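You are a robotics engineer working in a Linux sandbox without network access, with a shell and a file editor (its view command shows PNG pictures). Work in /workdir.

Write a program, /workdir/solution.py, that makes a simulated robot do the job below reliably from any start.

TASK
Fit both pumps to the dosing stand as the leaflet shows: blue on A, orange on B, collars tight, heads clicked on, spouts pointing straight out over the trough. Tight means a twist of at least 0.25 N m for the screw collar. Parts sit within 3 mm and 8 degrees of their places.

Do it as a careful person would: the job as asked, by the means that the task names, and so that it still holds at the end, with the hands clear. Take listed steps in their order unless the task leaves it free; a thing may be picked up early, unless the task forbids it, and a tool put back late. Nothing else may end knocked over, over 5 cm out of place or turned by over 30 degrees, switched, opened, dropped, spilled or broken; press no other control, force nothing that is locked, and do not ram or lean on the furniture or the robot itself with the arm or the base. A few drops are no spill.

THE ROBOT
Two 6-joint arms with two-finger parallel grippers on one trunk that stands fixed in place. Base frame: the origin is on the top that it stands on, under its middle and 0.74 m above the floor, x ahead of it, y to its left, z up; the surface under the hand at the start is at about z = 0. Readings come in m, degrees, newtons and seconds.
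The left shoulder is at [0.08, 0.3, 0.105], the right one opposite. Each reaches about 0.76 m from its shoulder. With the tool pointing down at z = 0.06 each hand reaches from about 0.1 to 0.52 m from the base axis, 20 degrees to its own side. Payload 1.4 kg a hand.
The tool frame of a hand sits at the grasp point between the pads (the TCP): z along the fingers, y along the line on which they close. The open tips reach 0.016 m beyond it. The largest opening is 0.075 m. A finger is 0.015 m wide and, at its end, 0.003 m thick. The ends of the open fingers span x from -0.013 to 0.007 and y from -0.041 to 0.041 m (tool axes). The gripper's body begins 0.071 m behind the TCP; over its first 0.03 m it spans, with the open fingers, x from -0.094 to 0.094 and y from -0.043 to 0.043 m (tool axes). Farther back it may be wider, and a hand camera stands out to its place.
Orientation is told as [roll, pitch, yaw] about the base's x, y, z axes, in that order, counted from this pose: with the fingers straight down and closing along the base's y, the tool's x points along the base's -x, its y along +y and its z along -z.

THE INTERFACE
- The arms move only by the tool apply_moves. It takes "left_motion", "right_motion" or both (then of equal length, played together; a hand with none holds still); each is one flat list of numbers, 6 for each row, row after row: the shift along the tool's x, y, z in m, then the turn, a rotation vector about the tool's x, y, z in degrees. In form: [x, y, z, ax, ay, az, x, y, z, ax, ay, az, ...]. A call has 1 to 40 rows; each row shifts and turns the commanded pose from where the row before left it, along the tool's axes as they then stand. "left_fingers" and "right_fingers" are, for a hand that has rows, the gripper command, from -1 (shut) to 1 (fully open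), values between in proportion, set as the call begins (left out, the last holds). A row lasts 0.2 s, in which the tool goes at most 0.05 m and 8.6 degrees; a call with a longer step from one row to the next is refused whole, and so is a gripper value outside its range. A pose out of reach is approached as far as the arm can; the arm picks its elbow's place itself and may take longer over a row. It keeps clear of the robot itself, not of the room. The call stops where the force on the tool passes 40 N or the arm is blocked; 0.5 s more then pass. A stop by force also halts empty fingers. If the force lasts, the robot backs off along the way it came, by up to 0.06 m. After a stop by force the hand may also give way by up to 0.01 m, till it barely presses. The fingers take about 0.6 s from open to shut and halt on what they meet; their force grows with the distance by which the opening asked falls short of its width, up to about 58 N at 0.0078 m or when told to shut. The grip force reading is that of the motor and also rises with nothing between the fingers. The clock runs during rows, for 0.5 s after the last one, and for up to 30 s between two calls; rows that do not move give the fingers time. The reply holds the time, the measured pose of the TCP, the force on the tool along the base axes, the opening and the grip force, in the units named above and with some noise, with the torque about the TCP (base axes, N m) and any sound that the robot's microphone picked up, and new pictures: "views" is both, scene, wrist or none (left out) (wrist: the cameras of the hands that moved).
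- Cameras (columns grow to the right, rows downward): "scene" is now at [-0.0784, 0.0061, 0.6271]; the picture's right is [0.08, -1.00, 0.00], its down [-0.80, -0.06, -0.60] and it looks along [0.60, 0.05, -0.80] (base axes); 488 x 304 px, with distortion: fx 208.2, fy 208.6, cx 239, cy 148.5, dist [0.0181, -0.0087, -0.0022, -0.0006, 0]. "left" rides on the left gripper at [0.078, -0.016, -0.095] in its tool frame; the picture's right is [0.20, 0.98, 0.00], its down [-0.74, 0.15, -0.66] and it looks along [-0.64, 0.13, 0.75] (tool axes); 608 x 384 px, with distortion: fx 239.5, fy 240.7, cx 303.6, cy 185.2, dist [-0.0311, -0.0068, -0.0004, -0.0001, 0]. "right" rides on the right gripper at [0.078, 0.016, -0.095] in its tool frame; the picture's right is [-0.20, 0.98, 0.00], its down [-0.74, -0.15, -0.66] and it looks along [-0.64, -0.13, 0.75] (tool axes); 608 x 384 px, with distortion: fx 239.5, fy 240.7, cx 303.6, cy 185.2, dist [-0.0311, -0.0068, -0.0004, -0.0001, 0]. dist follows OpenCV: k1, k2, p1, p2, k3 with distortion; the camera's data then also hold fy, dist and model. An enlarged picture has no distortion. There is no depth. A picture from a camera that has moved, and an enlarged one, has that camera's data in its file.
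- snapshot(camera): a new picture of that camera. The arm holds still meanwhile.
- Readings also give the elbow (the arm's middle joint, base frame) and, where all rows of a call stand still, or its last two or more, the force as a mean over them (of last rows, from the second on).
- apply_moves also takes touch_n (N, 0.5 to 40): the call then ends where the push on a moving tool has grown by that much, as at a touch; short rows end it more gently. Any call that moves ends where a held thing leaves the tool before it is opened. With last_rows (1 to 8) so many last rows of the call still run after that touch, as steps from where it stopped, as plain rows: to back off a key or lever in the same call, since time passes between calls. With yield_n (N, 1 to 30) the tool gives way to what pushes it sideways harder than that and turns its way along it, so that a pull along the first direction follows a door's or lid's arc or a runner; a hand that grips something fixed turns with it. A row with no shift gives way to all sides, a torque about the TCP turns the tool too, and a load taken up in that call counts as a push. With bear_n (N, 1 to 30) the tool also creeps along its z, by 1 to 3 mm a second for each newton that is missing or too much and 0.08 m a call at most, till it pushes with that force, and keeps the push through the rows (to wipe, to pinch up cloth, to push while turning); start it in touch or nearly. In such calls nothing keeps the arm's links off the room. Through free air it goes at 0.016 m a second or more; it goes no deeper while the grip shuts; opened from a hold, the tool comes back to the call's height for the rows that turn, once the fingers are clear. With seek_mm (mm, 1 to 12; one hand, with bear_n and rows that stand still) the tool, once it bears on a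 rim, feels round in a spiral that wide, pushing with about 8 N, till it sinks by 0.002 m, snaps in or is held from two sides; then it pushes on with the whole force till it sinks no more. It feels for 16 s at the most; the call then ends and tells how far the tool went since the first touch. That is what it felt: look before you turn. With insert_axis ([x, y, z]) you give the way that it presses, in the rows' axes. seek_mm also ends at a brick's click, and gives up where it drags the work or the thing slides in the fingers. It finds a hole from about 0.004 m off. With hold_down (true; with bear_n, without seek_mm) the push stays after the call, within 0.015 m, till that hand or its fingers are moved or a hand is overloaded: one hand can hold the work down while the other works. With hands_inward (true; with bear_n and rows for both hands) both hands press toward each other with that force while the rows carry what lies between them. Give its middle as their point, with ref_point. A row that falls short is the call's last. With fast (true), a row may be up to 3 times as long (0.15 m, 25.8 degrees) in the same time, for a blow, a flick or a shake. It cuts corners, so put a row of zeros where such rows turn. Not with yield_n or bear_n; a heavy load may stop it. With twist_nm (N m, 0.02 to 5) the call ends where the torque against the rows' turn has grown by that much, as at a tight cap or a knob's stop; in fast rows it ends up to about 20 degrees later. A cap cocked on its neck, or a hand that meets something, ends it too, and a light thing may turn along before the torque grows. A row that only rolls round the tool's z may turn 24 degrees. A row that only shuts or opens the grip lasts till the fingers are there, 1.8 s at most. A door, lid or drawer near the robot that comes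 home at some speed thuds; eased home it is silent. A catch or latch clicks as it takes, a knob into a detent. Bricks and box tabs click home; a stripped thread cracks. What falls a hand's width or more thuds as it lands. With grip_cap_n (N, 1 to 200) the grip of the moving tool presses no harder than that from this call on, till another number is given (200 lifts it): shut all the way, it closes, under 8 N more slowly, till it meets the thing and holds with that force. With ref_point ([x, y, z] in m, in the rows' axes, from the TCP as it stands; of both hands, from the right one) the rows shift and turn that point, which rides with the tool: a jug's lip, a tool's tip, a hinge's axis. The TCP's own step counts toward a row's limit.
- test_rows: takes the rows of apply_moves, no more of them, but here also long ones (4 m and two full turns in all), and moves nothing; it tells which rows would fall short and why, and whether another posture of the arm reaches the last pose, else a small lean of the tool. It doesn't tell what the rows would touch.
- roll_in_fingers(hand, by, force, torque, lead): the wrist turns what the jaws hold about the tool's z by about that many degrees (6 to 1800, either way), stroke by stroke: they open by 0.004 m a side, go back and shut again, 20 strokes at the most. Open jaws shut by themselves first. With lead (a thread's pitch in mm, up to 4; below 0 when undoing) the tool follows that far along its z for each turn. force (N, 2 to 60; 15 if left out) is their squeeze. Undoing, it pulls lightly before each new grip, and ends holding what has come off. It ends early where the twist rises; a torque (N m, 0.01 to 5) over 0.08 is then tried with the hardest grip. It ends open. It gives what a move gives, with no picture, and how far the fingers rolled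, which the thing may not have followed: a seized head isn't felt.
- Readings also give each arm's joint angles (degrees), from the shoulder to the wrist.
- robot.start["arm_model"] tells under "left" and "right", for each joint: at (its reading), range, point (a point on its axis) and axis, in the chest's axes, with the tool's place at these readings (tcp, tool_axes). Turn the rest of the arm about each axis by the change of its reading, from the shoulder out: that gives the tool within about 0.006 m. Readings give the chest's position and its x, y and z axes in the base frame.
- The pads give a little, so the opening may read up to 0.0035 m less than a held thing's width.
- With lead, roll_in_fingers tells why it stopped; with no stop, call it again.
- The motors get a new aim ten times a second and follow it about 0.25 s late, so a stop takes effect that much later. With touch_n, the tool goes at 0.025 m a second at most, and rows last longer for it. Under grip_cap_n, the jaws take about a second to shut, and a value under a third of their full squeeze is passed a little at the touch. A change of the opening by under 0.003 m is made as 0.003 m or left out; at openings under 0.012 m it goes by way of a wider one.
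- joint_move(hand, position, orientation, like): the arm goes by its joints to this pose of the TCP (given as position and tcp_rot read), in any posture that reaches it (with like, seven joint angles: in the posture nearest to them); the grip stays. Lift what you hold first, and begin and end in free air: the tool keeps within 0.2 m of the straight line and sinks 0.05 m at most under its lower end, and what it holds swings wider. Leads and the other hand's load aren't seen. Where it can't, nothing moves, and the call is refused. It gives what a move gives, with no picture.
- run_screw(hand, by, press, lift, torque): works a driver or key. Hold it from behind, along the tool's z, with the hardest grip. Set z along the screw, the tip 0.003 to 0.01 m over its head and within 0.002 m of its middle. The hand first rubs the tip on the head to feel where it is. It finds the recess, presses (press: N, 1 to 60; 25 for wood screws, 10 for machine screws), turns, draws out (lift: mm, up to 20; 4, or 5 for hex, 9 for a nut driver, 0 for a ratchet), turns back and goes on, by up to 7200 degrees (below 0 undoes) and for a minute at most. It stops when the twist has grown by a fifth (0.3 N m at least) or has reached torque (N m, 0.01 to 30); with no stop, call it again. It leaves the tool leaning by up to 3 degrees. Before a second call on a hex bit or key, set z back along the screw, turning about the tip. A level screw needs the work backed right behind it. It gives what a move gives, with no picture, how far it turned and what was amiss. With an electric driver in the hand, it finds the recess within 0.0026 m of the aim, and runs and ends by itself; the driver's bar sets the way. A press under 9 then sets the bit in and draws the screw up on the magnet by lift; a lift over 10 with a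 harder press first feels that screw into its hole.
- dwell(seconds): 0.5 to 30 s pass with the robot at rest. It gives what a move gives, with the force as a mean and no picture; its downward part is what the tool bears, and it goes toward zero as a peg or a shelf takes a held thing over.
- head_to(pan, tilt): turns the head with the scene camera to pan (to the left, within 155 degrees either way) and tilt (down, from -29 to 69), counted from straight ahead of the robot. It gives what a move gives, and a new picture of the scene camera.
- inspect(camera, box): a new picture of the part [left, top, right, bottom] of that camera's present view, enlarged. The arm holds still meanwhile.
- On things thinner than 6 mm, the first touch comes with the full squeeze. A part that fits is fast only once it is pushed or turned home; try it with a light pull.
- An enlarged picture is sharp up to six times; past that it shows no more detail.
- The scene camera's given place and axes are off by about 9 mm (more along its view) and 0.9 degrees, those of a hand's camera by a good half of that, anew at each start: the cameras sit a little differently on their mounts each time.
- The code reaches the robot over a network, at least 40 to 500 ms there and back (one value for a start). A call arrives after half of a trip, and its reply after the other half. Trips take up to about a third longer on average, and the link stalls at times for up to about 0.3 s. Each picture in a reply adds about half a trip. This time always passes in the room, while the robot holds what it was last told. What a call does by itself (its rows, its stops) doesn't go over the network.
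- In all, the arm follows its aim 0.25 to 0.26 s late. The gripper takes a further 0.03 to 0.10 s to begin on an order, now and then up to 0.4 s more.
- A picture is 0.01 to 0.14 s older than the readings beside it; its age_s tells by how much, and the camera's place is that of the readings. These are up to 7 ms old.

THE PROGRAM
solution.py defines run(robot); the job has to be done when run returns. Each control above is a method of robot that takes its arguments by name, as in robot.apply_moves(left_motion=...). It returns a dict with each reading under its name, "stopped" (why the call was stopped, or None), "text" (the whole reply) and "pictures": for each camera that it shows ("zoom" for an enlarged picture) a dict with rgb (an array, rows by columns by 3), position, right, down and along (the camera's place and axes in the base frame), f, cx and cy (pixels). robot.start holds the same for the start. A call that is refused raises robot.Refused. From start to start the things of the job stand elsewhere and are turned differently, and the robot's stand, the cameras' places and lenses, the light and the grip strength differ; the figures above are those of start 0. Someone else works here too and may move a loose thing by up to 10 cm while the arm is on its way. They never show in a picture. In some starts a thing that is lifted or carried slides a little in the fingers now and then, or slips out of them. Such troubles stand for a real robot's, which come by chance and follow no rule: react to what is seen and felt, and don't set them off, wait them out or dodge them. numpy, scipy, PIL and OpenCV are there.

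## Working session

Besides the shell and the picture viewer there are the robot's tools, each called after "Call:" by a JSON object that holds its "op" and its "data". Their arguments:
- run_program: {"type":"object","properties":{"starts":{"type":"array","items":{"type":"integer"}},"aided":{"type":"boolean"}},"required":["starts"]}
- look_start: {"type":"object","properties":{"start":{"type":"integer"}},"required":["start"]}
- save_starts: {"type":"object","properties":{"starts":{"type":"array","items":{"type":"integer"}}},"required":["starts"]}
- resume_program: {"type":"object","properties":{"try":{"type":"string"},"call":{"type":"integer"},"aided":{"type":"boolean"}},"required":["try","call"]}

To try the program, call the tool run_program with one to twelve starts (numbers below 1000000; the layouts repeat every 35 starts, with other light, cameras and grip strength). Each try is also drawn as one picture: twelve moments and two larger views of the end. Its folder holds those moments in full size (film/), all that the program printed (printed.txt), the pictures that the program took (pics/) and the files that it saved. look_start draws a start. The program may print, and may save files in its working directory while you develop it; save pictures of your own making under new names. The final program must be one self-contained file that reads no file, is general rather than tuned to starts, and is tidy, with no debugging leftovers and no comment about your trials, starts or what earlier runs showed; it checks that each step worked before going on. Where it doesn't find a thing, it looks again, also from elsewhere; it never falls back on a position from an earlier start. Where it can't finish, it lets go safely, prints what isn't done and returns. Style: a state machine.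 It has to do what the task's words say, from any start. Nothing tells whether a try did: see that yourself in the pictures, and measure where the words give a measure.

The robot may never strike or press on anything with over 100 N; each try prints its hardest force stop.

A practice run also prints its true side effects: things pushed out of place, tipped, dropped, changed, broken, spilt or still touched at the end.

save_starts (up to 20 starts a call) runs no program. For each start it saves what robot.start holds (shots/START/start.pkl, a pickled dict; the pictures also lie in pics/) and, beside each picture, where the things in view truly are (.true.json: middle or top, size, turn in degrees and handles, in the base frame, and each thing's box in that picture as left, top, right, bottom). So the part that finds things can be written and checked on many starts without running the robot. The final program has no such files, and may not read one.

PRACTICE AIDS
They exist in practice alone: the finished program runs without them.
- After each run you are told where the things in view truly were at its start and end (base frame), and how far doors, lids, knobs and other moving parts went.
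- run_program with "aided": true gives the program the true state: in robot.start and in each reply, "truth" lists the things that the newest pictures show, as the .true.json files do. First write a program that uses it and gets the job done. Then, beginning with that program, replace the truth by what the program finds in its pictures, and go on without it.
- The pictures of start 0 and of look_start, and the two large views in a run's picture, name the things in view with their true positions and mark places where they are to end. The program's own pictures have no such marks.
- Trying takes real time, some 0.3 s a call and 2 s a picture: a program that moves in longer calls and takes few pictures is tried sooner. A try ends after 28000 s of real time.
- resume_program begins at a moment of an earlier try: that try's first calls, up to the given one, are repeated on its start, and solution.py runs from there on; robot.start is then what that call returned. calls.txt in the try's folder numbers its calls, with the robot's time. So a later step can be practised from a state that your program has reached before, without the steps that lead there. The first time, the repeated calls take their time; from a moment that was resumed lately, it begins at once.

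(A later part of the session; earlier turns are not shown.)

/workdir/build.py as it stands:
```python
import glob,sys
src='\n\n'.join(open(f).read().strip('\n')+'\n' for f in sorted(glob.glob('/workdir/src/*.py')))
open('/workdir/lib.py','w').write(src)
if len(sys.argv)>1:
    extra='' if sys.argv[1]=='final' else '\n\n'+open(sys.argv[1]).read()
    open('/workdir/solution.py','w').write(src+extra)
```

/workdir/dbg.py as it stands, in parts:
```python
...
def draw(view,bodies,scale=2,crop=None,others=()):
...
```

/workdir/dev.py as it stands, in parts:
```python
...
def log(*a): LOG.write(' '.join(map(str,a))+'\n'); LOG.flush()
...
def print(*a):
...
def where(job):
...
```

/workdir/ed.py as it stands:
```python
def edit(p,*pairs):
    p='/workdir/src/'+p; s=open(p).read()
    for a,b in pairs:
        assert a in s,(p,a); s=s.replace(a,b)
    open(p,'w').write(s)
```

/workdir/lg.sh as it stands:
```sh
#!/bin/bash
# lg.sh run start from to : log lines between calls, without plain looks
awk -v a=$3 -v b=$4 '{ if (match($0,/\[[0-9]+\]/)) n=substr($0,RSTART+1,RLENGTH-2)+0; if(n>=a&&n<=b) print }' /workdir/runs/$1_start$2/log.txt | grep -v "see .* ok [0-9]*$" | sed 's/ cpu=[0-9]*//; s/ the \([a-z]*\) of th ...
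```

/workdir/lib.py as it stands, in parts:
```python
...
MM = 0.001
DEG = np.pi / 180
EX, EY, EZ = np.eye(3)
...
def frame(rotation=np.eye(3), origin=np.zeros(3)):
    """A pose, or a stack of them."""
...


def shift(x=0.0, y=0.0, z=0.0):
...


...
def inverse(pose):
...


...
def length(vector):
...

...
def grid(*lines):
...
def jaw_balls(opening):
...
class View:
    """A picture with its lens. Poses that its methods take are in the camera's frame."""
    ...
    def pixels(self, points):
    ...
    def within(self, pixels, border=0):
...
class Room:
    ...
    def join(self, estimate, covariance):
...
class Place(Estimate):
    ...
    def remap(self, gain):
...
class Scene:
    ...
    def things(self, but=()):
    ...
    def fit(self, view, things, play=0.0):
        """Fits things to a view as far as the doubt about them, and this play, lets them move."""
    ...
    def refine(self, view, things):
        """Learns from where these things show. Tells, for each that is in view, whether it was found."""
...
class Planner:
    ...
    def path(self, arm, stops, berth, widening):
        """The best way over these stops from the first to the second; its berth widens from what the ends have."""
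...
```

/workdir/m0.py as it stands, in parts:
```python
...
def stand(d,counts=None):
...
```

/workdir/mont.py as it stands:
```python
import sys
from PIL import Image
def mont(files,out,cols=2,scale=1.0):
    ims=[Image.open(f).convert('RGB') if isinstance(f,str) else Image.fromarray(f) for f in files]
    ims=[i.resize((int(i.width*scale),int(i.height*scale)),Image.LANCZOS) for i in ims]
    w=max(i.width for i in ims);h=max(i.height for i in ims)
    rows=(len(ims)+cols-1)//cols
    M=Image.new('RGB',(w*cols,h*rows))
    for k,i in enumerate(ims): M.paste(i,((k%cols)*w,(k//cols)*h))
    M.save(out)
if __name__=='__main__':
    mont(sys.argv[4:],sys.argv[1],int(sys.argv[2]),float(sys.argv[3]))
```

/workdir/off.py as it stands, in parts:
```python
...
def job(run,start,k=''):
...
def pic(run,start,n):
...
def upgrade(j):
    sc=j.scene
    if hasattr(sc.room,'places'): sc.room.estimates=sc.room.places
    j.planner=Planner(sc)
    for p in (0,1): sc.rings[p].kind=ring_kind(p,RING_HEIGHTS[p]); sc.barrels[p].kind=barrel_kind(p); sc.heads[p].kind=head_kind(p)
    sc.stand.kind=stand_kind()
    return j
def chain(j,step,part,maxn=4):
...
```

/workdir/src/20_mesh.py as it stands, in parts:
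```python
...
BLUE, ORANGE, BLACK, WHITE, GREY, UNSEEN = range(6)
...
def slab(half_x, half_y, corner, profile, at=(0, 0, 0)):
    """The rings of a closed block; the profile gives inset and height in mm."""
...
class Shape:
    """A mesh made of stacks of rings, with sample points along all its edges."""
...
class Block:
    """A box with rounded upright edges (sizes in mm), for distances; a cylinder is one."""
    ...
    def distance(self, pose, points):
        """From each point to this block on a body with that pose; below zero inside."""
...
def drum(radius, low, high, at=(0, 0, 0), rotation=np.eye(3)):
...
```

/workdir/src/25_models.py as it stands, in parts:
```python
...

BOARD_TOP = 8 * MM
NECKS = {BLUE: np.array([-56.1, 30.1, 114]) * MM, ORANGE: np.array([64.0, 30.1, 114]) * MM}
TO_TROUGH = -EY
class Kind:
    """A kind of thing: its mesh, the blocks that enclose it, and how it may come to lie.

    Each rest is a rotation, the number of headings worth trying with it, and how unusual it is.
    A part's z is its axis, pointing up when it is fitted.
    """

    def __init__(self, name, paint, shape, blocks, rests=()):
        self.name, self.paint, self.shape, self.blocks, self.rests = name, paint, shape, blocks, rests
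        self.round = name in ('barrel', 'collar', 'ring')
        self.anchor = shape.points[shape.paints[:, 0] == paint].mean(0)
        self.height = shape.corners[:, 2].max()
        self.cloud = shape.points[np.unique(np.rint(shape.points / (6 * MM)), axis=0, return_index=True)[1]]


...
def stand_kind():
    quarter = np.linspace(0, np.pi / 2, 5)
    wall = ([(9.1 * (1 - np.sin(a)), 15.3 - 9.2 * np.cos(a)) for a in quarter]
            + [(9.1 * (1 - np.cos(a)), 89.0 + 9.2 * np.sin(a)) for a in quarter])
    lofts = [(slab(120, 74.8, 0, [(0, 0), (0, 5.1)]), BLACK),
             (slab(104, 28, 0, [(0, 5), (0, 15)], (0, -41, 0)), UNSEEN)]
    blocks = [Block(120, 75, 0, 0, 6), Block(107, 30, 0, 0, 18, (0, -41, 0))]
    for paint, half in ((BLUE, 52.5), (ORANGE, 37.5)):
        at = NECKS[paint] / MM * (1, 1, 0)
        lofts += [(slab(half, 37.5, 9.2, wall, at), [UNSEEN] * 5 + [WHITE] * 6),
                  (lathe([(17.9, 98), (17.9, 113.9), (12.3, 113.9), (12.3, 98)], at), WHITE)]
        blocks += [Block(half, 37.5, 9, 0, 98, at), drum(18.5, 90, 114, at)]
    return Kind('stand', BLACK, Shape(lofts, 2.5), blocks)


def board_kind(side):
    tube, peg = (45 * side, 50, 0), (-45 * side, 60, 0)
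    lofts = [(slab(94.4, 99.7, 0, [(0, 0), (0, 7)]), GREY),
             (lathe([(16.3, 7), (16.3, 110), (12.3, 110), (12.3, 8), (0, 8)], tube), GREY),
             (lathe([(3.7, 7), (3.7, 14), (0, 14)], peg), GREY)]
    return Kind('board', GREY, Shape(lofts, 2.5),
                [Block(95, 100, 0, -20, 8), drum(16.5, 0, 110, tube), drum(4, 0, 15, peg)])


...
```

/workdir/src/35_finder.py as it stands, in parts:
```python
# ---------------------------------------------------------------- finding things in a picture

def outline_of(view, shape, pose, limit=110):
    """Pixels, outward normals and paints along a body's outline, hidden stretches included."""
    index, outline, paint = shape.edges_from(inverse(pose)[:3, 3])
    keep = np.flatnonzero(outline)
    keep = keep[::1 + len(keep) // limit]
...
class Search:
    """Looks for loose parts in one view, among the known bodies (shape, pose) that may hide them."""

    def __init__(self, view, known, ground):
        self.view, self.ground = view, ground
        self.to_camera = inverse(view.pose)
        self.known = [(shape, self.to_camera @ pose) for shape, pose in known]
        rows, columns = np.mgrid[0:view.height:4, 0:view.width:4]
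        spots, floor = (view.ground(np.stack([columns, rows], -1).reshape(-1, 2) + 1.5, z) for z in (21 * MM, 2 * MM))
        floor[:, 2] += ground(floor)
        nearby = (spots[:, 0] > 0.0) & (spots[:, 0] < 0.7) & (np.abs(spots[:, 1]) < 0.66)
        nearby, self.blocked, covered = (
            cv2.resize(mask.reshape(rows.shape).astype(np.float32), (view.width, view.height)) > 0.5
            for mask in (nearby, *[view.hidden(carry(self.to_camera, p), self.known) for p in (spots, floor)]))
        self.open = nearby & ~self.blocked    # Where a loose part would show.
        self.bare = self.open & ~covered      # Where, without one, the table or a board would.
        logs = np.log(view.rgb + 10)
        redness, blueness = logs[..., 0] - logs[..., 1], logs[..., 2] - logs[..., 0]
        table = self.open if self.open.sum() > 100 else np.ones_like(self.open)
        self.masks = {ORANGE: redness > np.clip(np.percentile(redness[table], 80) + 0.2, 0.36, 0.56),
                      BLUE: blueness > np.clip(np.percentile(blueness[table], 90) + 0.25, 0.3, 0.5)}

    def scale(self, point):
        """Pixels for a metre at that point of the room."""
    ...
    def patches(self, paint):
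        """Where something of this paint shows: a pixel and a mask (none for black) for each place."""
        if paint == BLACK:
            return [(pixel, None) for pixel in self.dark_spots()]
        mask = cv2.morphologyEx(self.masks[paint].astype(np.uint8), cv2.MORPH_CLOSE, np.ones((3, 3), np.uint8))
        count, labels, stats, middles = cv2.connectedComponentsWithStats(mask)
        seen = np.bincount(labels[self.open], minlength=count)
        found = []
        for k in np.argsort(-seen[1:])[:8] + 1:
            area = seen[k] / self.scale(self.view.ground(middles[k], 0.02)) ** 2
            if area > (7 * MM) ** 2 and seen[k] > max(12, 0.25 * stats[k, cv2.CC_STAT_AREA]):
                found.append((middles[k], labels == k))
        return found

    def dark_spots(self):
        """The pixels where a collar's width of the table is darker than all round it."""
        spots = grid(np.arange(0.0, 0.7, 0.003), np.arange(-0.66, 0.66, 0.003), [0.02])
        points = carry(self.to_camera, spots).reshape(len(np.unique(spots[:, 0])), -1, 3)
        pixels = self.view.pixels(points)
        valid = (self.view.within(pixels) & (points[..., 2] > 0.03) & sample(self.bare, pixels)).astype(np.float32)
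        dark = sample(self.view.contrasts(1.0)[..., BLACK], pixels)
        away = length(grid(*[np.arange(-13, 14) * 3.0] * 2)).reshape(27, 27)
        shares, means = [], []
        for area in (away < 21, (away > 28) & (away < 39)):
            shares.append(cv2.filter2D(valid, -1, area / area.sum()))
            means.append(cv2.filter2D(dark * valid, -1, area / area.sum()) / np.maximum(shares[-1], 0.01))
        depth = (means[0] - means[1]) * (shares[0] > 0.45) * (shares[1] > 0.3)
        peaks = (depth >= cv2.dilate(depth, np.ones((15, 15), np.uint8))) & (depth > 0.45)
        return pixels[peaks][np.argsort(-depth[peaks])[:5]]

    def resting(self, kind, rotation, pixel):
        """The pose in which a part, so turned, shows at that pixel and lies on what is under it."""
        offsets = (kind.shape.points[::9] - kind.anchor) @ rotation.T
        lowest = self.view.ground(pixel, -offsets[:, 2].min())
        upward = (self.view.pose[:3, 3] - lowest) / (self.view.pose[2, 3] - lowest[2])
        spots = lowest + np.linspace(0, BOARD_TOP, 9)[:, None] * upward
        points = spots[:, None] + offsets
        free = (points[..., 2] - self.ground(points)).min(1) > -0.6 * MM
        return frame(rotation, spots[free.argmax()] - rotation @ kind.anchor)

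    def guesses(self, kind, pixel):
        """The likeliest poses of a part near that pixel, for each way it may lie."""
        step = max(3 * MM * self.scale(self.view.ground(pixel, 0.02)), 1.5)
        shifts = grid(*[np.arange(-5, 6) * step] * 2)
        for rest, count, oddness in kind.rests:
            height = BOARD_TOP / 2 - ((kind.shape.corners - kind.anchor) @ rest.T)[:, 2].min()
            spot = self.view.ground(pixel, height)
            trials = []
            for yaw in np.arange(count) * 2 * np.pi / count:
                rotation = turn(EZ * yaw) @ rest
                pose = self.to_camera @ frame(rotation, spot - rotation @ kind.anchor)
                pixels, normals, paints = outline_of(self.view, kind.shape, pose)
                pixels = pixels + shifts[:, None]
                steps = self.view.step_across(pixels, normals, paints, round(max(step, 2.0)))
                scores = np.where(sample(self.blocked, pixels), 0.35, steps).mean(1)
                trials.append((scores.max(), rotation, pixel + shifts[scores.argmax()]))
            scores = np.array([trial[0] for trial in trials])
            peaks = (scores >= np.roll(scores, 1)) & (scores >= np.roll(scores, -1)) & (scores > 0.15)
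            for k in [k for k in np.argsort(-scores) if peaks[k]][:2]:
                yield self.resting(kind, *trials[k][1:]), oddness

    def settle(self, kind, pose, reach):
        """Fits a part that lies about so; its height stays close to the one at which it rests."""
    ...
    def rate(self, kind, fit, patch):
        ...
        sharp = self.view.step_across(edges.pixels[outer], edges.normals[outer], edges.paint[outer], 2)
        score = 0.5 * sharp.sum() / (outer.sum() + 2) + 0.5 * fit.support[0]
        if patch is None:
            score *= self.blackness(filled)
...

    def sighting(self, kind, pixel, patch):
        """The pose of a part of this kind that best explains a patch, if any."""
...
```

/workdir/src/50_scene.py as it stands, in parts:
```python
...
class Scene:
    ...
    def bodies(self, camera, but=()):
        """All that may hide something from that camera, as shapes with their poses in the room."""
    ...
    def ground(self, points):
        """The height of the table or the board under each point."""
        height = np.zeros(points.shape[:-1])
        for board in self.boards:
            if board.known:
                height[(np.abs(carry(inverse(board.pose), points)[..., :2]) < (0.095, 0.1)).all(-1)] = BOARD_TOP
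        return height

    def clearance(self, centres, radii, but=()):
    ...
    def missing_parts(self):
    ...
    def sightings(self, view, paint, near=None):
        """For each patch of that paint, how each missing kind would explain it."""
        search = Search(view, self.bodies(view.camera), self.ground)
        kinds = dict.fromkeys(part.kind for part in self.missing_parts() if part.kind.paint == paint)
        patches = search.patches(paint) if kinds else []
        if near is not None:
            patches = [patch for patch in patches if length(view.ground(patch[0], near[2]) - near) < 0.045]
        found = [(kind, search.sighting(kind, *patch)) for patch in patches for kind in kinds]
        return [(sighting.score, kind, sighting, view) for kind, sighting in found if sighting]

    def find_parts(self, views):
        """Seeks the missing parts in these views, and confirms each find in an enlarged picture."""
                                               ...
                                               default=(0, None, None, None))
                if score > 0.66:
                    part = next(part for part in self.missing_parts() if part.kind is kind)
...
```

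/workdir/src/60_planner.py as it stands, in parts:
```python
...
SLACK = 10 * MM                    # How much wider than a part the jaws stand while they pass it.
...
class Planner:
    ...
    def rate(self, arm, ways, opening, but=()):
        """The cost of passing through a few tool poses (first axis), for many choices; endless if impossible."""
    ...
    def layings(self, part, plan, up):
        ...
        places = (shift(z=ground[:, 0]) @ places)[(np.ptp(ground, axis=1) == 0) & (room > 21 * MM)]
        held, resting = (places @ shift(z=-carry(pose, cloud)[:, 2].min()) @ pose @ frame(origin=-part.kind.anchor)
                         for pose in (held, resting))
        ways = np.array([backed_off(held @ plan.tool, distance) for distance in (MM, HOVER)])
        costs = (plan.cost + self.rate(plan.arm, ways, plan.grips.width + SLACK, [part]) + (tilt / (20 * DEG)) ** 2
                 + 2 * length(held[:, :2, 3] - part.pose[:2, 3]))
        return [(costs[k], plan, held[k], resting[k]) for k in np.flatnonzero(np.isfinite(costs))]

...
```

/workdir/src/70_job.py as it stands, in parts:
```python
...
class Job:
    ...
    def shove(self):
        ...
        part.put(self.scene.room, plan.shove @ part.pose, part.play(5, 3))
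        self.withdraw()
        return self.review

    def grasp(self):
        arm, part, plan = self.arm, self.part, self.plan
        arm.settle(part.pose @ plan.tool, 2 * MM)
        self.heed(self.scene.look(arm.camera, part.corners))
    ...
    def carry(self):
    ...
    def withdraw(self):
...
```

```bash
cd /workdir && ./lg.sh 026 39 668 712 150 | grep "MISS\|retr" | head; python3 - <<'E'
import sys; sys.path.insert(0,'/workdir')
from off import *
ims=[]
for s,n in ((36,475),(36,476),(44,539),(44,680)):
    for m in range(n,n+8):
        try: p=pic('026',s,m)
        except ValueError: continue
        if p['f']>400: ims.append(cv2.resize(p['rgb'],(640,400))); break
ns=[int(re.match(r'\s+\[(\d+)',l)[1]) for l in open('runs/026_start39/log.txt') if "MISS ['orange ring']" in l and 'see left' in l]
ims[1]=cv2.resize(np.array(Image.open(f'runs/026_start39/o{[n for n in ns if n>668][0]}.jpg')),(640,400))
Image.fromarray(np.vstack([np.hstack(ims[:2]),np.hstack(ims[2:])])).save('v/a.png')
E
```

```text
 [683] see left f240 ok 6 MISS ['orange ring']
 retraced orange ring [13.3 1.3 6.7 30.6 -13.1 -6.1]
 [697] see left f715 ok 2 MISS ['orange ring']
 [711] see left f240 ok 6 MISS ['orange ring']
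 [712] see left f709 ok 2 MISS ['orange ring']
```

View /workdir/v/a.png

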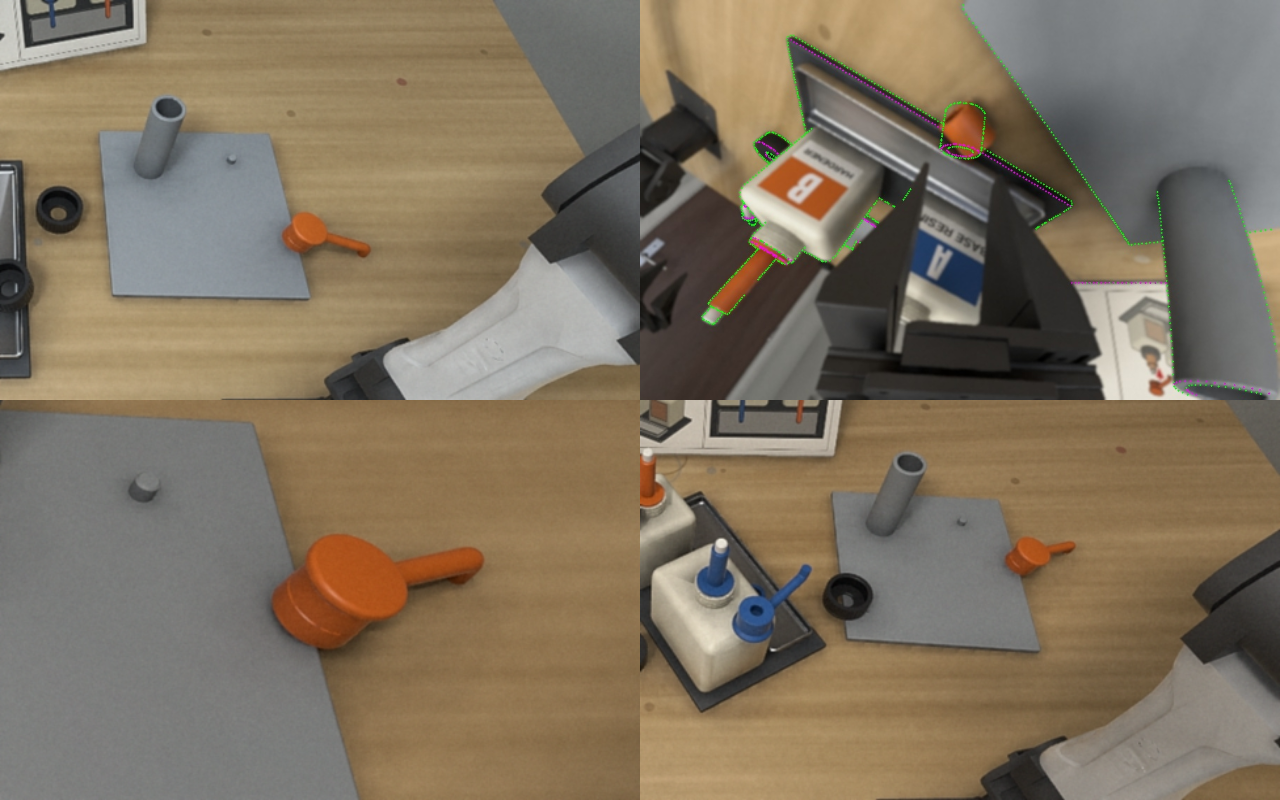

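```bash
cd /workdir && sed -n '/^class Block/,$p' src/20_mesh.py; rm -f v/a.png; python3 - <<'E'
import sys; sys.path.insert(0,'/workdir')
from off import *
j=job('026',36,'477'); sc=j.scene; ims=[]
rim=Shape([(np.array(slab(107,30,0,[(0,5),(0,19),(5,19),(5,11)],(0,-41,0))),GREY)],2.5)
for n in (473,):
    v=View(pic('026',36,n),sc.camera); sc.refine(v,sc.things())
    ims.append(draw(v,[(rim,inverse(v.pose)@sc.stand.pose)],3.2,(500,760)))
j=job('026',44,'46'); sc=j.scene
ns=[int(m[1]) for l in open('runs/026_start44/log.txt') if (m:=re.match(r'\s+\[(\d+)\] see scene f5',l))]
n=[x for x in ns if x>450][0]-2
v=View(pic('026',44,n),sc.camera); sc.refine(v,sc.things()); ims.append(draw(v,[(rim,inverse(v.pose)@sc.stand.pose)],3.6,(700,760)))
Image.fromarray(np.hstack(ims)).save('v/a.png')
E
```

```text
class Block:
    """A box with rounded upright edges (sizes in mm), for distances; a cylinder is one."""

    def __init__(self, half_x, half_y, corner, low, high, at=(0, 0, 0), rotation=np.eye(3)):
        self.pose = frame(rotation, np.multiply(at, MM)) @ shift(z=(low + high) / 2 * MM)
        self.half = np.array([half_x - corner, half_y - corner, (high - low) / 2]) * MM
        self.corner = corner * MM
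        self.radius = np.hypot(length(self.half[:2]) + self.corner, self.half[2])

    def distance(self, pose, points):
        """From each point to this block on a body with that pose; below zero inside."""
        out = np.abs(carry(inverse(pose @ self.pose), points)) - self.half
        side = corner_distance(out[..., 0], out[..., 1]) - self.corner
        return corner_distance(side, out[..., 2])


def corner_distance(a, b):
    return np.hypot(np.maximum(a, 0), np.maximum(b, 0)) + np.minimum(np.maximum(a, b), 0)


def drum(radius, low, high, at=(0, 0, 0), rotation=np.eye(3)):
    return Block(radius, radius, radius, low, high, at, rotation)
```

View /workdir/v/a.png

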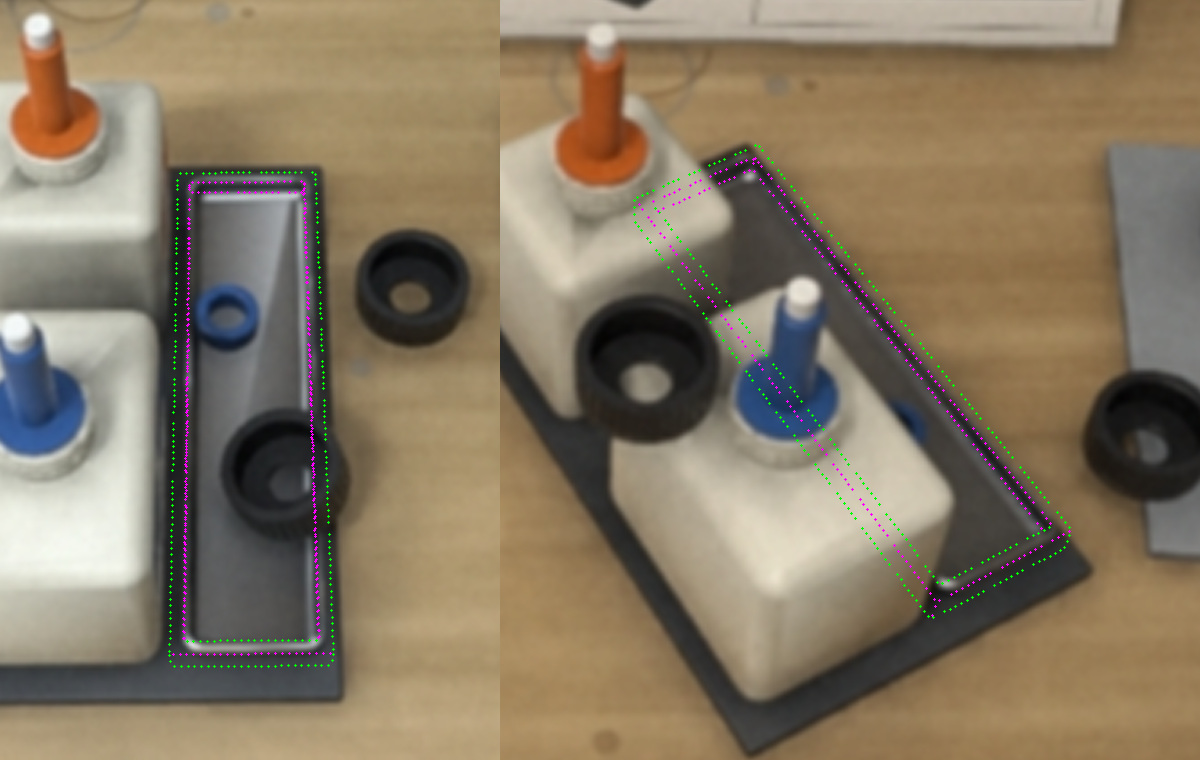

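```bash
cd /workdir && cp -r src src_old5 && python3 - <<'E'
from ed import edit
edit('20_mesh.py',('''        self.corner = corner * MM
''','''        self.corner, self.top = corner * MM, high * MM
'''))
edit('25_models.py',('''BOARD_TOP = 8 * MM
''','''CANISTER_TOP = 98 * MM
'''),
('''    """A kind of thing: its mesh, the blocks that enclose it, and how it may come to lie.
''','''    """A kind of thing: its mesh, the blocks that enclose it (floors can bear a part), and how it may come to lie.
'''),
('''    def __init__(self, name, paint, shape, blocks, rests=()):
        self.name, self.paint, self.shape, self.blocks, self.rests = name, paint, shape, blocks, rests
''','''    def __init__(self, name, paint, shape, blocks, rests=(), floors=()):
        self.name, self.paint, self.shape, self.rests = name, paint, shape, rests
        self.floors, self.blocks = floors, [*floors, *blocks]
'''),
('''             (slab(104, 28, 0, [(0, 5), (0, 15)], (0, -41, 0)), UNSEEN)]
    blocks = [Block(120, 75, 0, 0, 6), Block(107, 30, 0, 0, 18, (0, -41, 0))]
''','''             (slab(101, 26, 0, [(0, 5), (0, 19), (3, 19), (3, 11)], (0, -42, 0)), UNSEEN)]
    blocks = [Block(120, 75, 0, 0, 6)]
    floors = [Block(101, 26, 0, 0, 11, (0, -42, 0))]
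    for side in (-1, 1):
        floors += [Block(101, 2.5, 0, 0, 19, (0, 24 * side - 42, 0)), Block(2.5, 26, 0, 0, 19, (99 * side, -42, 0))]
'''),
('''        blocks += [Block(half, 37.5, 9, 0, 98, at), drum(18.5, 90, 114, at)]
    return Kind('stand', BLACK, Shape(lofts, 2.5), blocks)''','''        floors.append(Block(half, 37.5, 9, 0, 98, at))
        blocks.append(drum(18.5, 90, 114, at))
    return Kind('stand', BLACK, Shape(lofts, 2.5), blocks, floors=floors)'''),
('''    return Kind('board', GREY, Shape(lofts, 2.5),
                [Block(95, 100, 0, -20, 8), drum(16.5, 0, 110, tube), drum(4, 0, 15, peg)])''',
'''    return Kind('board', GREY, Shape(lofts, 2.5), [drum(16.5, 0, 110, tube), drum(4, 0, 15, peg)],
                floors=[Block(95, 100, 0, -20, 8)])'''))
edit('35_finder.py',
('''    """Looks for loose parts in one view, among the known bodies (shape, pose) that may hide them."""

    def __init__(self, view, known, ground):
        self.view, self.ground = view, ground
''','''    """Looks in one view for parts that lie at about that level, among the known bodies (shape, pose)."""

    def __init__(self, view, known, ground, level):
        self.view, self.ground, self.level = view, ground, level
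        self.height = level + 20 * MM
'''),
('''        spots, floor = (view.ground(np.stack([columns, rows], -1).reshape(-1, 2) + 1.5, z) for z in (21 * MM, 2 * MM))
        floor[:, 2] += ground(floor)
        nearby = (spots[:, 0] > 0.0) & (spots[:, 0] < 0.7) & (np.abs(spots[:, 1]) < 0.66)
''','''        spots, floor = (view.ground(np.stack([columns, rows], -1).reshape(-1, 2) + 1.5, z) for z in (self.height, level))
        floor[:, 2] = ground(floor) + 2 * MM
        nearby = ((spots[:, :2] > TABLE[0]) & (spots[:, :2] < TABLE[1])).all(1) & (floor[:, 2] > level)
'''),
('''# Where, without one, the table or a board would.''','''# Where, without one, the table or a floor would.'''),
('''self.view.ground(middles[k], 0.02)''','''self.view.ground(middles[k], self.height)'''),
('''        spots = grid(np.arange(0.0, 0.7, 0.003), np.arange(-0.66, 0.66, 0.003), [0.02])
''','''        spots = grid(*[np.arange(*ends, 0.003) for ends in TABLE.T], [self.height])
'''),
('''self.view.ground(pixel, -offsets[:, 2].min())''','''self.view.ground(pixel, self.level - offsets[:, 2].min())'''),
('''np.linspace(0, BOARD_TOP, 9)[:, None] * upward''','''np.arange(20)[:, None] * MM * upward'''),
('''self.scale(self.view.ground(pixel, 0.02))''','''self.scale(self.view.ground(pixel, self.height))'''),
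('''height = BOARD_TOP / 2 - (''','''height = self.level + 4 * MM - ('''),
('''finding things in a picture

''','''finding things in a picture

TABLE = np.array([(-0.1, -0.8), (0.7, 0.8)])    # The corners of the part of it that is searched.


'''))
edit('50_scene.py',
('''        """The height of the table or the board under each point."""
        height = np.zeros(points.shape[:-1])
        for board in self.boards:
            if board.known:
                height[(np.abs(carry(inverse(board.pose), points)[..., :2]) < (0.095, 0.1)).all(-1)] = BOARD_TOP
        return height
''','''        """The height of the table, or of the floor that each point is over or has sunk into a little."""
        height = np.zeros(points.shape[:-1])
        for thing in self.things():
            for floor in thing.kind.floors:
                over = floor.distance(thing.pose, points * (1, 1, 0) + EZ * floor.top / 2) < 0
                height = np.maximum(height, floor.top * (over & (points[..., 2] > floor.top - 20 * MM)))
        return height
'''),
('''        search = Search(view, self.bodies(view.camera), self.ground)
        kinds = dict.fromkeys(part.kind for part in self.missing_parts() if part.kind.paint == paint)
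        patches = search.patches(paint) if kinds else []
        if near is not None:
            patches = [patch for patch in patches if length(view.ground(patch[0], near[2]) - near) < 0.045]
        found = [(kind, search.sighting(kind, *patch)) for patch in patches for kind in kinds]
''','''        kinds = dict.fromkeys(part.kind for part in self.missing_parts() if part.kind.paint == paint)
        found = []
        for level in (0.0, CANISTER_TOP) if kinds else ():
            search = Search(view, self.bodies(view.camera), self.ground, level)
            for pixel, patch in search.patches(paint):
                if near is None or length(view.ground(pixel, near[2]) - near) < 0.045:
                    found += [(kind, search.sighting(kind, pixel, patch)) for kind in kinds]
'''))
edit('60_planner.py',
('''        held, resting = (places @ shift(z=-carry(pose, cloud)[:, 2].min()) @ pose @ frame(origin=-part.kind.anchor)
                         for pose in (held, resting))
''','''        held, resting = (shift(z=-carry(pose, cloud)[:, 2].min()) @ pose @ frame(origin=-part.kind.anchor)
                         for pose in (held, resting))
        balls = jaw_balls(plan.opening)
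        fall = max((balls[:, 3] - carry(held @ plan.tool, balls[:, :3])[:, 2]).max() + MM, 0)
        held, resting = places @ shift(z=fall) @ held, places @ resting
'''),
('''self.rate(plan.arm, ways, plan.grips.width + SLACK, [part]) + (tilt / (20 * DEG)) ** 2
                 + 2 *''','''self.rate(plan.arm, ways, plan.opening, [part]) + (tilt / (20 * DEG)) ** 2
                 + fall / (2 * MM) + 2 *'''))
edit('70_job.py',('''            self.withdraw()
        return self.review

    def review''','''            self.withdraw()
        if self.scene.missing_parts():
            self.scene.search(arm.camera)
        return self.review

    def review'''))
E
grep -n BOARD_TOP src/* *.py | grep -v "^lib\|^solution" | head; sed -i 's/    sc.stand.kind=stand_kind()/    sc.stand.kind=stand_kind(); sc.boards[0].kind=board_kind(1); sc.boards[1].kind=board_kind(-1); sc.leaflet.kind=leaflet_kind(); sc.collars[0].kind=sc.collars[1].kind=collar_kind()/' off.py; python3 build.py dev.py
cat > x23.py <<'E'
from off import *
from multiprocessing import Pool
def f(a):
    s,n=a; d=f'runs/026_start{s}/'; k=min(x for x in [int(f.split('/k')[1].split('_')[0]) for f in glob.glob(d+'k*_choose.pkl')] if x>n)
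    j=upgrade(job('026',s,f'{k:03d}_cho')); sc=j.scene; st=j.step; L=[]; t=time.time()
    for m in range(n+1,k+1):
        try: p=pic('026',s,m)
        except ValueError: continue
        if 400<p['f']<700:
            v=View(p,sc.camera); L+=sc.sightings(v,st.choices[0].kind.paint)
    if not L: return f'{a} nothing'
    score,kind,si,v=max(L,key=lambda l:l[0]); part=[c for c in st.choices if not c.known][0]; part.local=si.pose; part.known=True
    return f'{a} {kind.name} {score:.2f} {(carry(inverse(sc.stand.pose)@si.pose,kind.anchor)*1000).round()} up {si.pose[2,2]:.2f} {time.time()-t:.0f}s {chain(j,st,part)}'
if __name__=='__main__':
    print('\n'.join(Pool(2).map(f,[(36,320),(36,466),(44,257),(44,296),(44,450),(44,529),(44,670),(45,69),(45,174),(39,324),(50,190)],1)))
E
python3 x23.py
```

```text
m8.py:13:        return on*BOARD_TOP
(36, 320) nothing
(36, 466) nothing
(44, 257) nothing
(44, 296) collar 0.88 [-24.  64. 116.] up 0.94 3s (['D l 0.5 l32'], True)
(44, 450) nothing
(44, 529) ring 0.84 [ 49.  65. 112.] up 1.00 1s (['D l 0.2 l24'], True)
(44, 670) nothing
(45, 69) nothing
(45, 174) barrel 0.71 [182. -16.  25.] up -0.00 1s (['D l 1.8 l88'], True)
(39, 324) collar 0.61 [ 85. -68.  43.] up 0.11 2s (['A r 2.6/6.2 x0z15 l-72 tilt0 up0.0', 'D r 3.3 l120'], True)
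(50, 190) collar 0.76 [-434. -672.   24.] up -0.00 3s (['A l 8.3/14.9 x0z15 l80 tilt30 up1.0', 'D r 1.8 l24'], True)
```

```bash
cd /workdir && rm -f v/a.png; python3 - <<'E'
import sys; sys.path.insert(0,'/workdir')
from off import *
ims=[]
for s in (35,36,38,39,44,50):
    j=job('026',s,'0'); sc=j.scene; v=View(pic('026',s,6),sc.camera)
    P=grid(np.arange(.9,-.2,-.004),np.arange(1,-1,-.004),[0.]).reshape(-1,500,3)
    im=cv2.remap(v.rgb,v.pixels(carry(inverse(v.pose),P)).astype(np.float32),None,1).astype(np.uint8)
    cv2.rectangle(im,(75,50),(425,225),(0,255,0)); ims.append(im)
Image.fromarray(np.vstack([np.hstack(ims[:3]),np.hstack(ims[3:])])).save('v/a.png')
E
```

```text
(no output)
```

View /workdir/v/a.png

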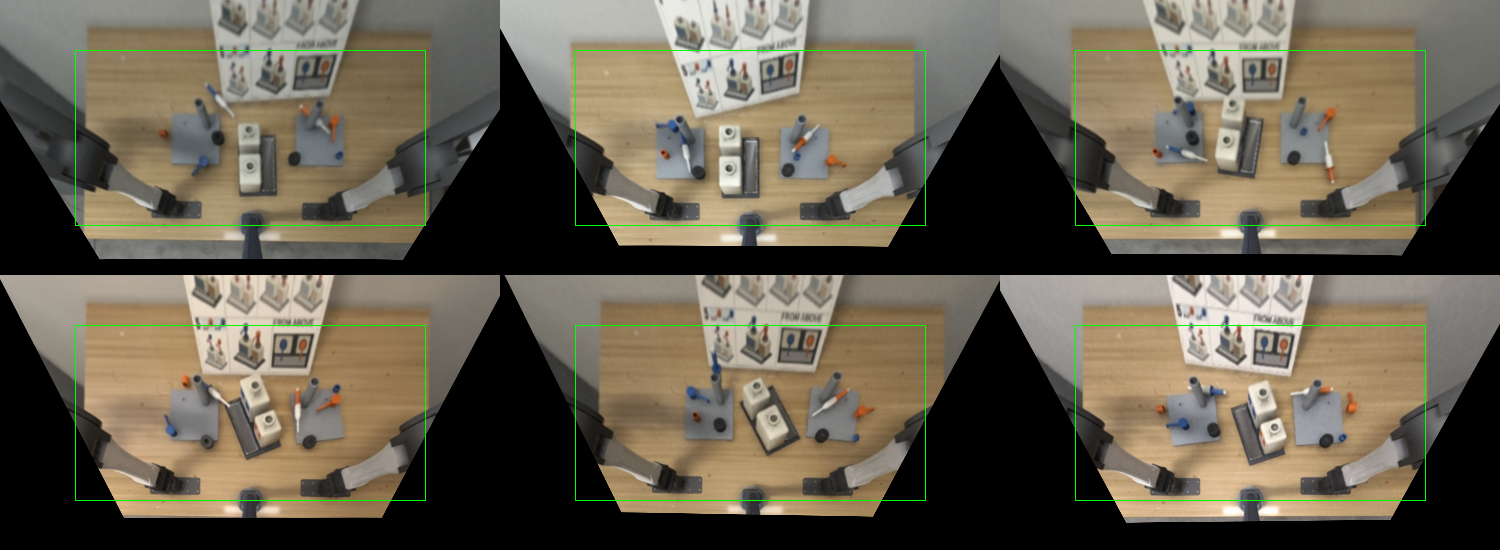

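```bash
cd /workdir && python3 - <<'E'
from ed import edit
edit('35_finder.py',('(-0.1, -0.8), (0.7, 0.8)','(0.0, -0.66), (0.7, 0.66)'))
E
python3 build.py dev.py
cat > x23.py <<'E'
from off import *
from multiprocessing import Pool
def f(a):
    s,n,T=a; d=f'runs/026_start{s}/'; k=min(x for x in [int(f.split('/k')[1].split('_')[0]) for f in glob.glob(d+'k*_choose.pkl')] if x>n)
    j=upgrade(job('026',s,f'{k:03d}_cho')); sc=j.scene; st=j.step; L=[]; t=time.time()
    for c in st.choices:
        if c.parent is sc.room: c.known=False
    for m in range(n+1,k+1):
        try: p=pic('026',s,m)
        except ValueError: continue
        if 400<p['f']<700:
            v=View(p,sc.camera); L+=sc.sightings(v,st.choices[0].kind.paint)
    at=lambda l:(carry(inverse(sc.stand.pose)@l[2].pose,l[1].anchor)*1000).round()
    o=[(round(l[0],2),at(l).tolist()) for l in L if l[0]>.5 and length(at(l)-T)>=50]; L=[l for l in L if length(at(l)-T)<50]
    if not L: return f'{a} nothing {o}',np.zeros((260,260,3),np.uint8)
    l=score,kind,si,v=max(L,key=lambda l:l[0]); part=[c for c in st.choices if not c.known][0]; part.local=si.pose; part.known=True
    im=draw(v,[(kind.shape,inverse(v.pose)@si.pose)],2.5,(260,260))
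    return f'{a} {kind.name} {score:.2f} {at(l)} up {si.pose[2,2]:.2f} {chain(j,st,part)} {o}',cv2.resize(im,(260,260))
if __name__=='__main__':
    R=Pool(2).map(f,[(36,320,(-34,-57,27)),(36,466,(41,-36,17)),(44,257,(-75,-63,29)),(44,296,(-12,66,108)),(44,450,(-31,-32,17)),(44,529,(57,70,112)),(44,670,(-87,-2,112)),(45,69,(8,34,112)),(45,174,(92,-28,106)),(50,190,(-67,-39,25))],1)
    print('\n'.join(r[0].replace('np.float64','') for r in R)); Image.fromarray(np.vstack([np.hstack([r[1] for r in R[i:i+5]]) for i in (0,5)])).save('v/a.png')
E
rm -f v/a.png; python3 x23.py
```

```text
(36, 320, (-34, -57, 27)) collar 0.80 [-40. -56.  25.] up -0.97 (['A r 3.4/4.9 x0z6 l128 tilt0 up0.0', 'D l 1.3 l56'], True) [((0.95), [-110.0, 153.0, 18.0]), ((0.95), [-110.0, 154.0, 18.0])]
(36, 466, (41, -36, 17)) ring 0.94 [ 31. -33.  24.] up 1.00 (['D r 0.3 l40'], True) []
(44, 257, (-75, -63, 29)) collar 0.47 [-106.  -26.   34.] up 0.93 (['D r 0.3 l24'], True) [((0.8), [67.0, 186.0, 20.0]), ((0.78), [67.0, 186.0, 20.0]), ((0.58), [417.0, 565.0, 24.0]), ((0.55), [445.0, 576.0, 24.0])]
(44, 296, (-12, 66, 108)) collar 0.86 [-25.  65. 117.] up 0.95 (['D l 0.4 l32'], True) [((0.57), [414.0, 563.0, 24.0]), ((0.56), [417.0, 565.0, 23.0])]
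(44, 450, (-31, -32, 17)) ring 0.54 [-45. -34.  24.] up 0.38 (['NONE'], False) []
(44, 529, (57, 70, 112)) ring 0.84 [ 49.  65. 112.] up 1.00 (['D l 0.2 l24'], True) []
(44, 670, (-87, -2, 112)) nothing []
(45, 69, (8, 34, 112)) barrel 0.95 [ 45.  58. 116.] up 0.12 (['D l 0.9 l64'], True) [((0.73), [108.0, 69.0, 37.0]), ((0.74), [111.0, 69.0, 33.0])]
(45, 174, (92, -28, 106)) nothing [((0.67), [177.0, -12.0, 38.0]), ((0.71), [182.0, -16.0, 25.0])]
(50, 190, (-67, -39, 25)) collar 0.62 [-76. -55.  38.] up 0.90 (['D r 4.3 l56'], True) [((0.53), [-172.0, 90.0, 16.0]), ((0.58), [52.0, -67.0, 43.0]), ((0.57), [-159.0, 87.0, 26.0])]
```

View /workdir/v/a.png

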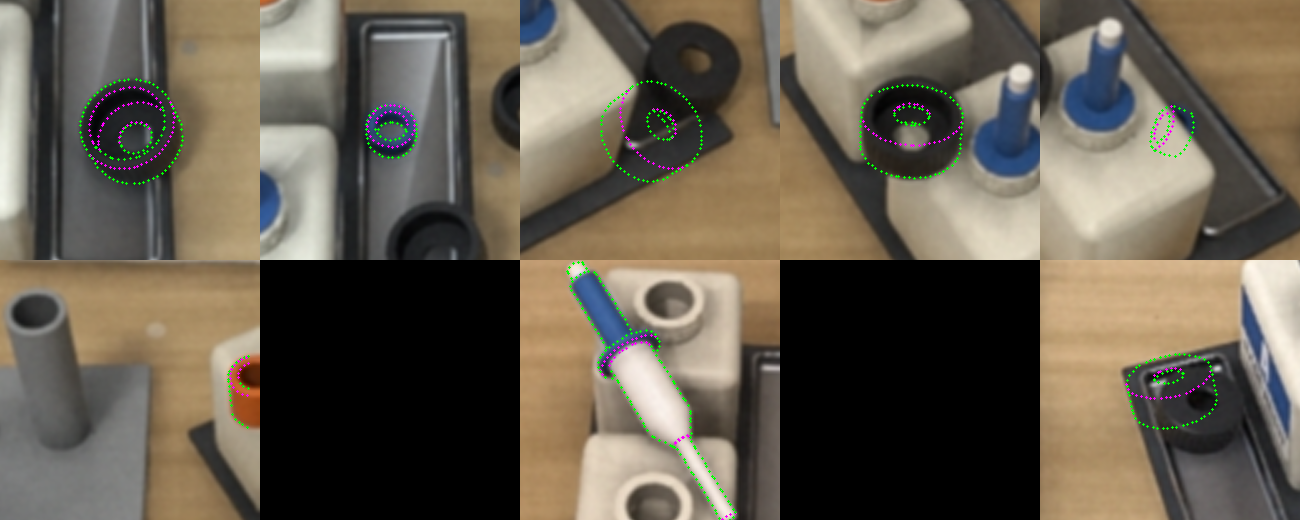

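```bash
cd /workdir && python3 - <<'E'
from ed import edit
edit('35_finder.py',('''        score = 0.5 * sharp.sum() / (outer.sum() + 2) + 0.5 * fit.support[0]
''','''        support = np.average(fit.odds[0] > 0.2, weights=np.where(edges.outline, 1.0, 0.1 if patch is None else 1.0))
        score = 0.5 * sharp.sum() / (outer.sum() + 2) + 0.5 * support
'''))
E
python3 build.py dev.py; cat >> x18.py <<'E'
    print('flipped',[(r[1],r[2],r[4],round(r[6],2),round(r[7],1)) for r in R if r[5] and r[7]<.8 and r[6]>.6 and r[4]>520])
E
python3 x23.py | grep collar | cut -c1-80; rm v/a.png; python3 x18.py | sed 's/np.float64//g'
```

```text
(36, 320, (-34, -57, 27)) collar 0.80 [-46. -56.  34.] up 0.94 (['D r 0.4 l32'],
(44, 257, (-75, -63, 29)) collar 0.47 [-106.  -26.   34.] up 0.93 (['D r 0.3 l24
(44, 296, (-12, 66, 108)) collar 0.87 [-20.  61. 105.] up -1.00 (['A l 3.4/5.0 x
(50, 190, (-67, -39, 25)) collar 0.64 [-76. -55.  38.] up 0.90 (['D r 4.3 l56'],
close 1 [ 0  0  1  0  1  3  5  8 35 82]
close 0 [185  57  41  22   6   3   2   0   0   0]
wide 1 [  1   0   0   0   0   1   7   3  72 138]
wide 0 [243  61  55  96  36  26   9   7   8   0]
flipped [(3, 12, 1310, (0.71), (-1.0)), (10, 12, 1260, (0.72), (-1.0)), (10, 18, 1257, (0.6), (0.2)), (11, 14, 1197, (0.75), (0.8)), (12, 11, 1207, (0.62), (-1.0)), (12, 13, 1206, (0.7), (0.8))]
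```

```bash
cd /workdir && python3 - <<'E'
from ed import edit
edit('35_finder.py',('''        support = np.average(fit.odds[0] > 0.2, weights=np.where(edges.outline, 1.0, 0.1 if patch is None else 1.0))
        score = 0.5 * sharp.sum() / (outer.sum() + 2) + 0.5 * support
''','''        score = 0.5 * sharp.sum() / (outer.sum() + 2) + 0.5 * fit.support[0]
'''))
edit('25_models.py',('[(0, 5), (0, 19), (3, 19), (3, 11)]','[(0, 5), (0, 15)]'))
edit('35_finder.py',('floor[:, 2] = ground(floor) + 2 * MM','floor[:, 2] = np.minimum(ground(floor), level + 10 * MM) + 2 * MM'),
('# Where, without one, the table or a floor would.','# Where, without one, a light surface would.'))
E
python3 build.py dev.py; cat > x24.py <<'E'
from off import *
from multiprocessing import Pool
def f(s):
    d=f'runs/026_start{s}/'; out=[]
    ks=sorted(int(f.split('/k')[1].split('_')[0]) for f in glob.glob(d+'k*_choose.pkl'))
    for l in open(d+'log.txt'):
        m=re.match(r'\s+\[(\d+)\] see scene f(\d+)',l)
        if m and int(m[2])>900 and any(0<=k-int(m[1])<=3 for k in ks):
            n=int(m[1]); j=upgrade(job('026',s,f'{min(k for k in ks if k>=n):03d}_cho')); sc=j.scene; v=View(pic('026',s,n),sc.camera)
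            for c in sc.collars:
                px=v.pixels(carry(inverse(v.pose)@c.pose,c.kind.anchor))
                if c.known and c.parent is sc.room and v.within(px,70):
                    c.known=False; S=Search(v,sc.bodies(v.camera),sc.ground,0.); best={}
                    for pose,odd in S.guesses(c.kind,px):
                        fit=S.settle(c.kind,pose,7*MM); up=int(np.rint((v.pose@fit.poses[0])[2,2]))
                        r=S.rate(c.kind,fit,None)
                        if r>best.get(up,(0,))[0]: best[up]=(r,fit)
                    b=max(best.values(),key=lambda x:x[0]); im=cv2.resize(draw(v,[(c.kind.shape,b[1].poses[0])],1.3,(180,180)),(180,180))
                    cv2.putText(im,' '.join(f'{"dsu"[u+1]}{best[u][0]:.2f}' for u in best),(1,12),0,.45,(255,255,0)); out.append(im)
    return out
if __name__=='__main__':
    R=[x for r in Pool(2).map(f,[35,36,38,39,44,45,50],1) for x in r][:21]; R+=[R[0]*0]*(-len(R)%7)
    Image.fromarray(np.vstack([np.hstack(R[i:i+7]) for i in range(0,len(R),7)])).save('v/a.png')
E
rm -f v/a.png; python3 x24.py
```

```text
(no output)
```

View /workdir/v/a.png

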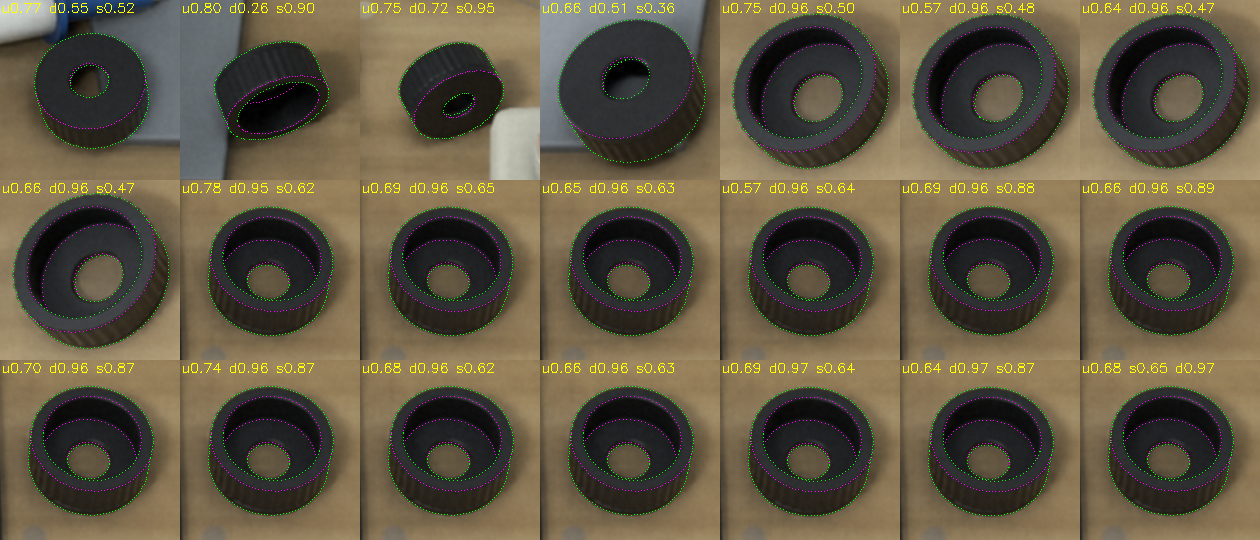

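```bash
cd /workdir && python3 - <<'E'
from ed import edit
edit('50_scene.py',('if score > 0.66:','if score > (0.58 if paint == BLACK else 0.66):'))
E
python3 build.py dev.py; ./lg.sh 026 36 321 400 150 | grep -v "CHOOSE\|REVIEW\|RECOVER\|felt\|CARRY\|APPROACH" | head -32; echo; ./lg.sh 026 44 297 400 150 | grep "PRINT\|plan" | head -20
```

```text
 plan right cost 6.5 at [0. 0. 6.] lean -136
[340] t=588 GRASP blue collar w 58.0 F [1.4 3.1 1.8]
 [346] settle x4 tol 1.0 [0.7 0.1 -0.2] F [1.7 6.5 0.5]
[347] t=595 LIFT blue collar ps [-127.2 -50.1 -81.7 -114.3 -139. 48.9] w 47.0 F [0.6 2.9 0.6]
 [349] see right f691 ok 1 collar[0. 0.1 -0.9 -0.2 -0.5]
[349] t=597 SET_ASIDE blue collar ps [-127.9 -48.7 -26.7 -115.8 -137.6 49.3] w 47.0 F [-4.6 -8.6 -2.7]
 [352] see right f691 ok 1 collar[0.2 0.1 -0.4 -0.4 -1.4]
 [358] see right f913 ok 3 collar[-1.4 -10.6 1.4 -0.2 -1. ]
 plan right cost 3.1 at [0. 0. 15.] lean 104
[363] t=631 GRASP blue collar w 56.8 F [0.2 -2.1 2. ]
[367] t=636 LIFT blue collar ps [216.5 39.7 -70. -51.4 -113.1 -60.8] w 46.7 F [0.2 1.4 0.4]
 [369] see right f668 ok 0 MISS ['collar']
PRINT Setback with blue collar: not found where expected: collar
 [370] apply_moves {} stopped in row 1 (right hand): the held thing left the tool
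 [377] see scene f521 ok 9 MISS ['collar']
 [377] see scene f522 ok 7 MISS ['collar']
PRINT Setback with blue collar: neither hand can take it
PRINT Setback with blue collar: neither hand can take it
PRINT Setback with blue collar: neither hand can take it
FAILED 320 collar 24/36 [([-100, 155, 10], 180), ([-34, -57, 27], 165)]

PRINT Setback with blue collar: neither hand can take it
 plan right cost 5.8 at [0. 0. 15.] lean 48
PRINT Setback with blue collar: not found where expected: collar
PRINT Setback with blue collar: neither hand can take it
PRINT Setback with blue collar: neither hand can take it
PRINT Setback with orange collar: it is not to be seen
```

```bash
cd /workdir && rm -f v/a.png; ls runs/026_start36/o3[5-7]* | tr '\n' ' '; cd runs/026_start36; python3 ../../mont.py ../../v/a.png 3 0.5 o358.jpg o361.jpg o362.jpg o365.jpg o369.jpg o379.jpg
```

```text
runs/026_start36/o352.jpg runs/026_start36/o353.jpg runs/026_start36/o358.jpg runs/026_start36/o361.jpg runs/026_start36/o362.jpg runs/026_start36/o365.jpg runs/026_start36/o369.jpg runs/026_start36/o372.jpg runs/026_start36/o374.jpg runs/026_start36/o377.jpg runs/026_start36/o378.jpg runs/026_start36/o379.jpg 
```

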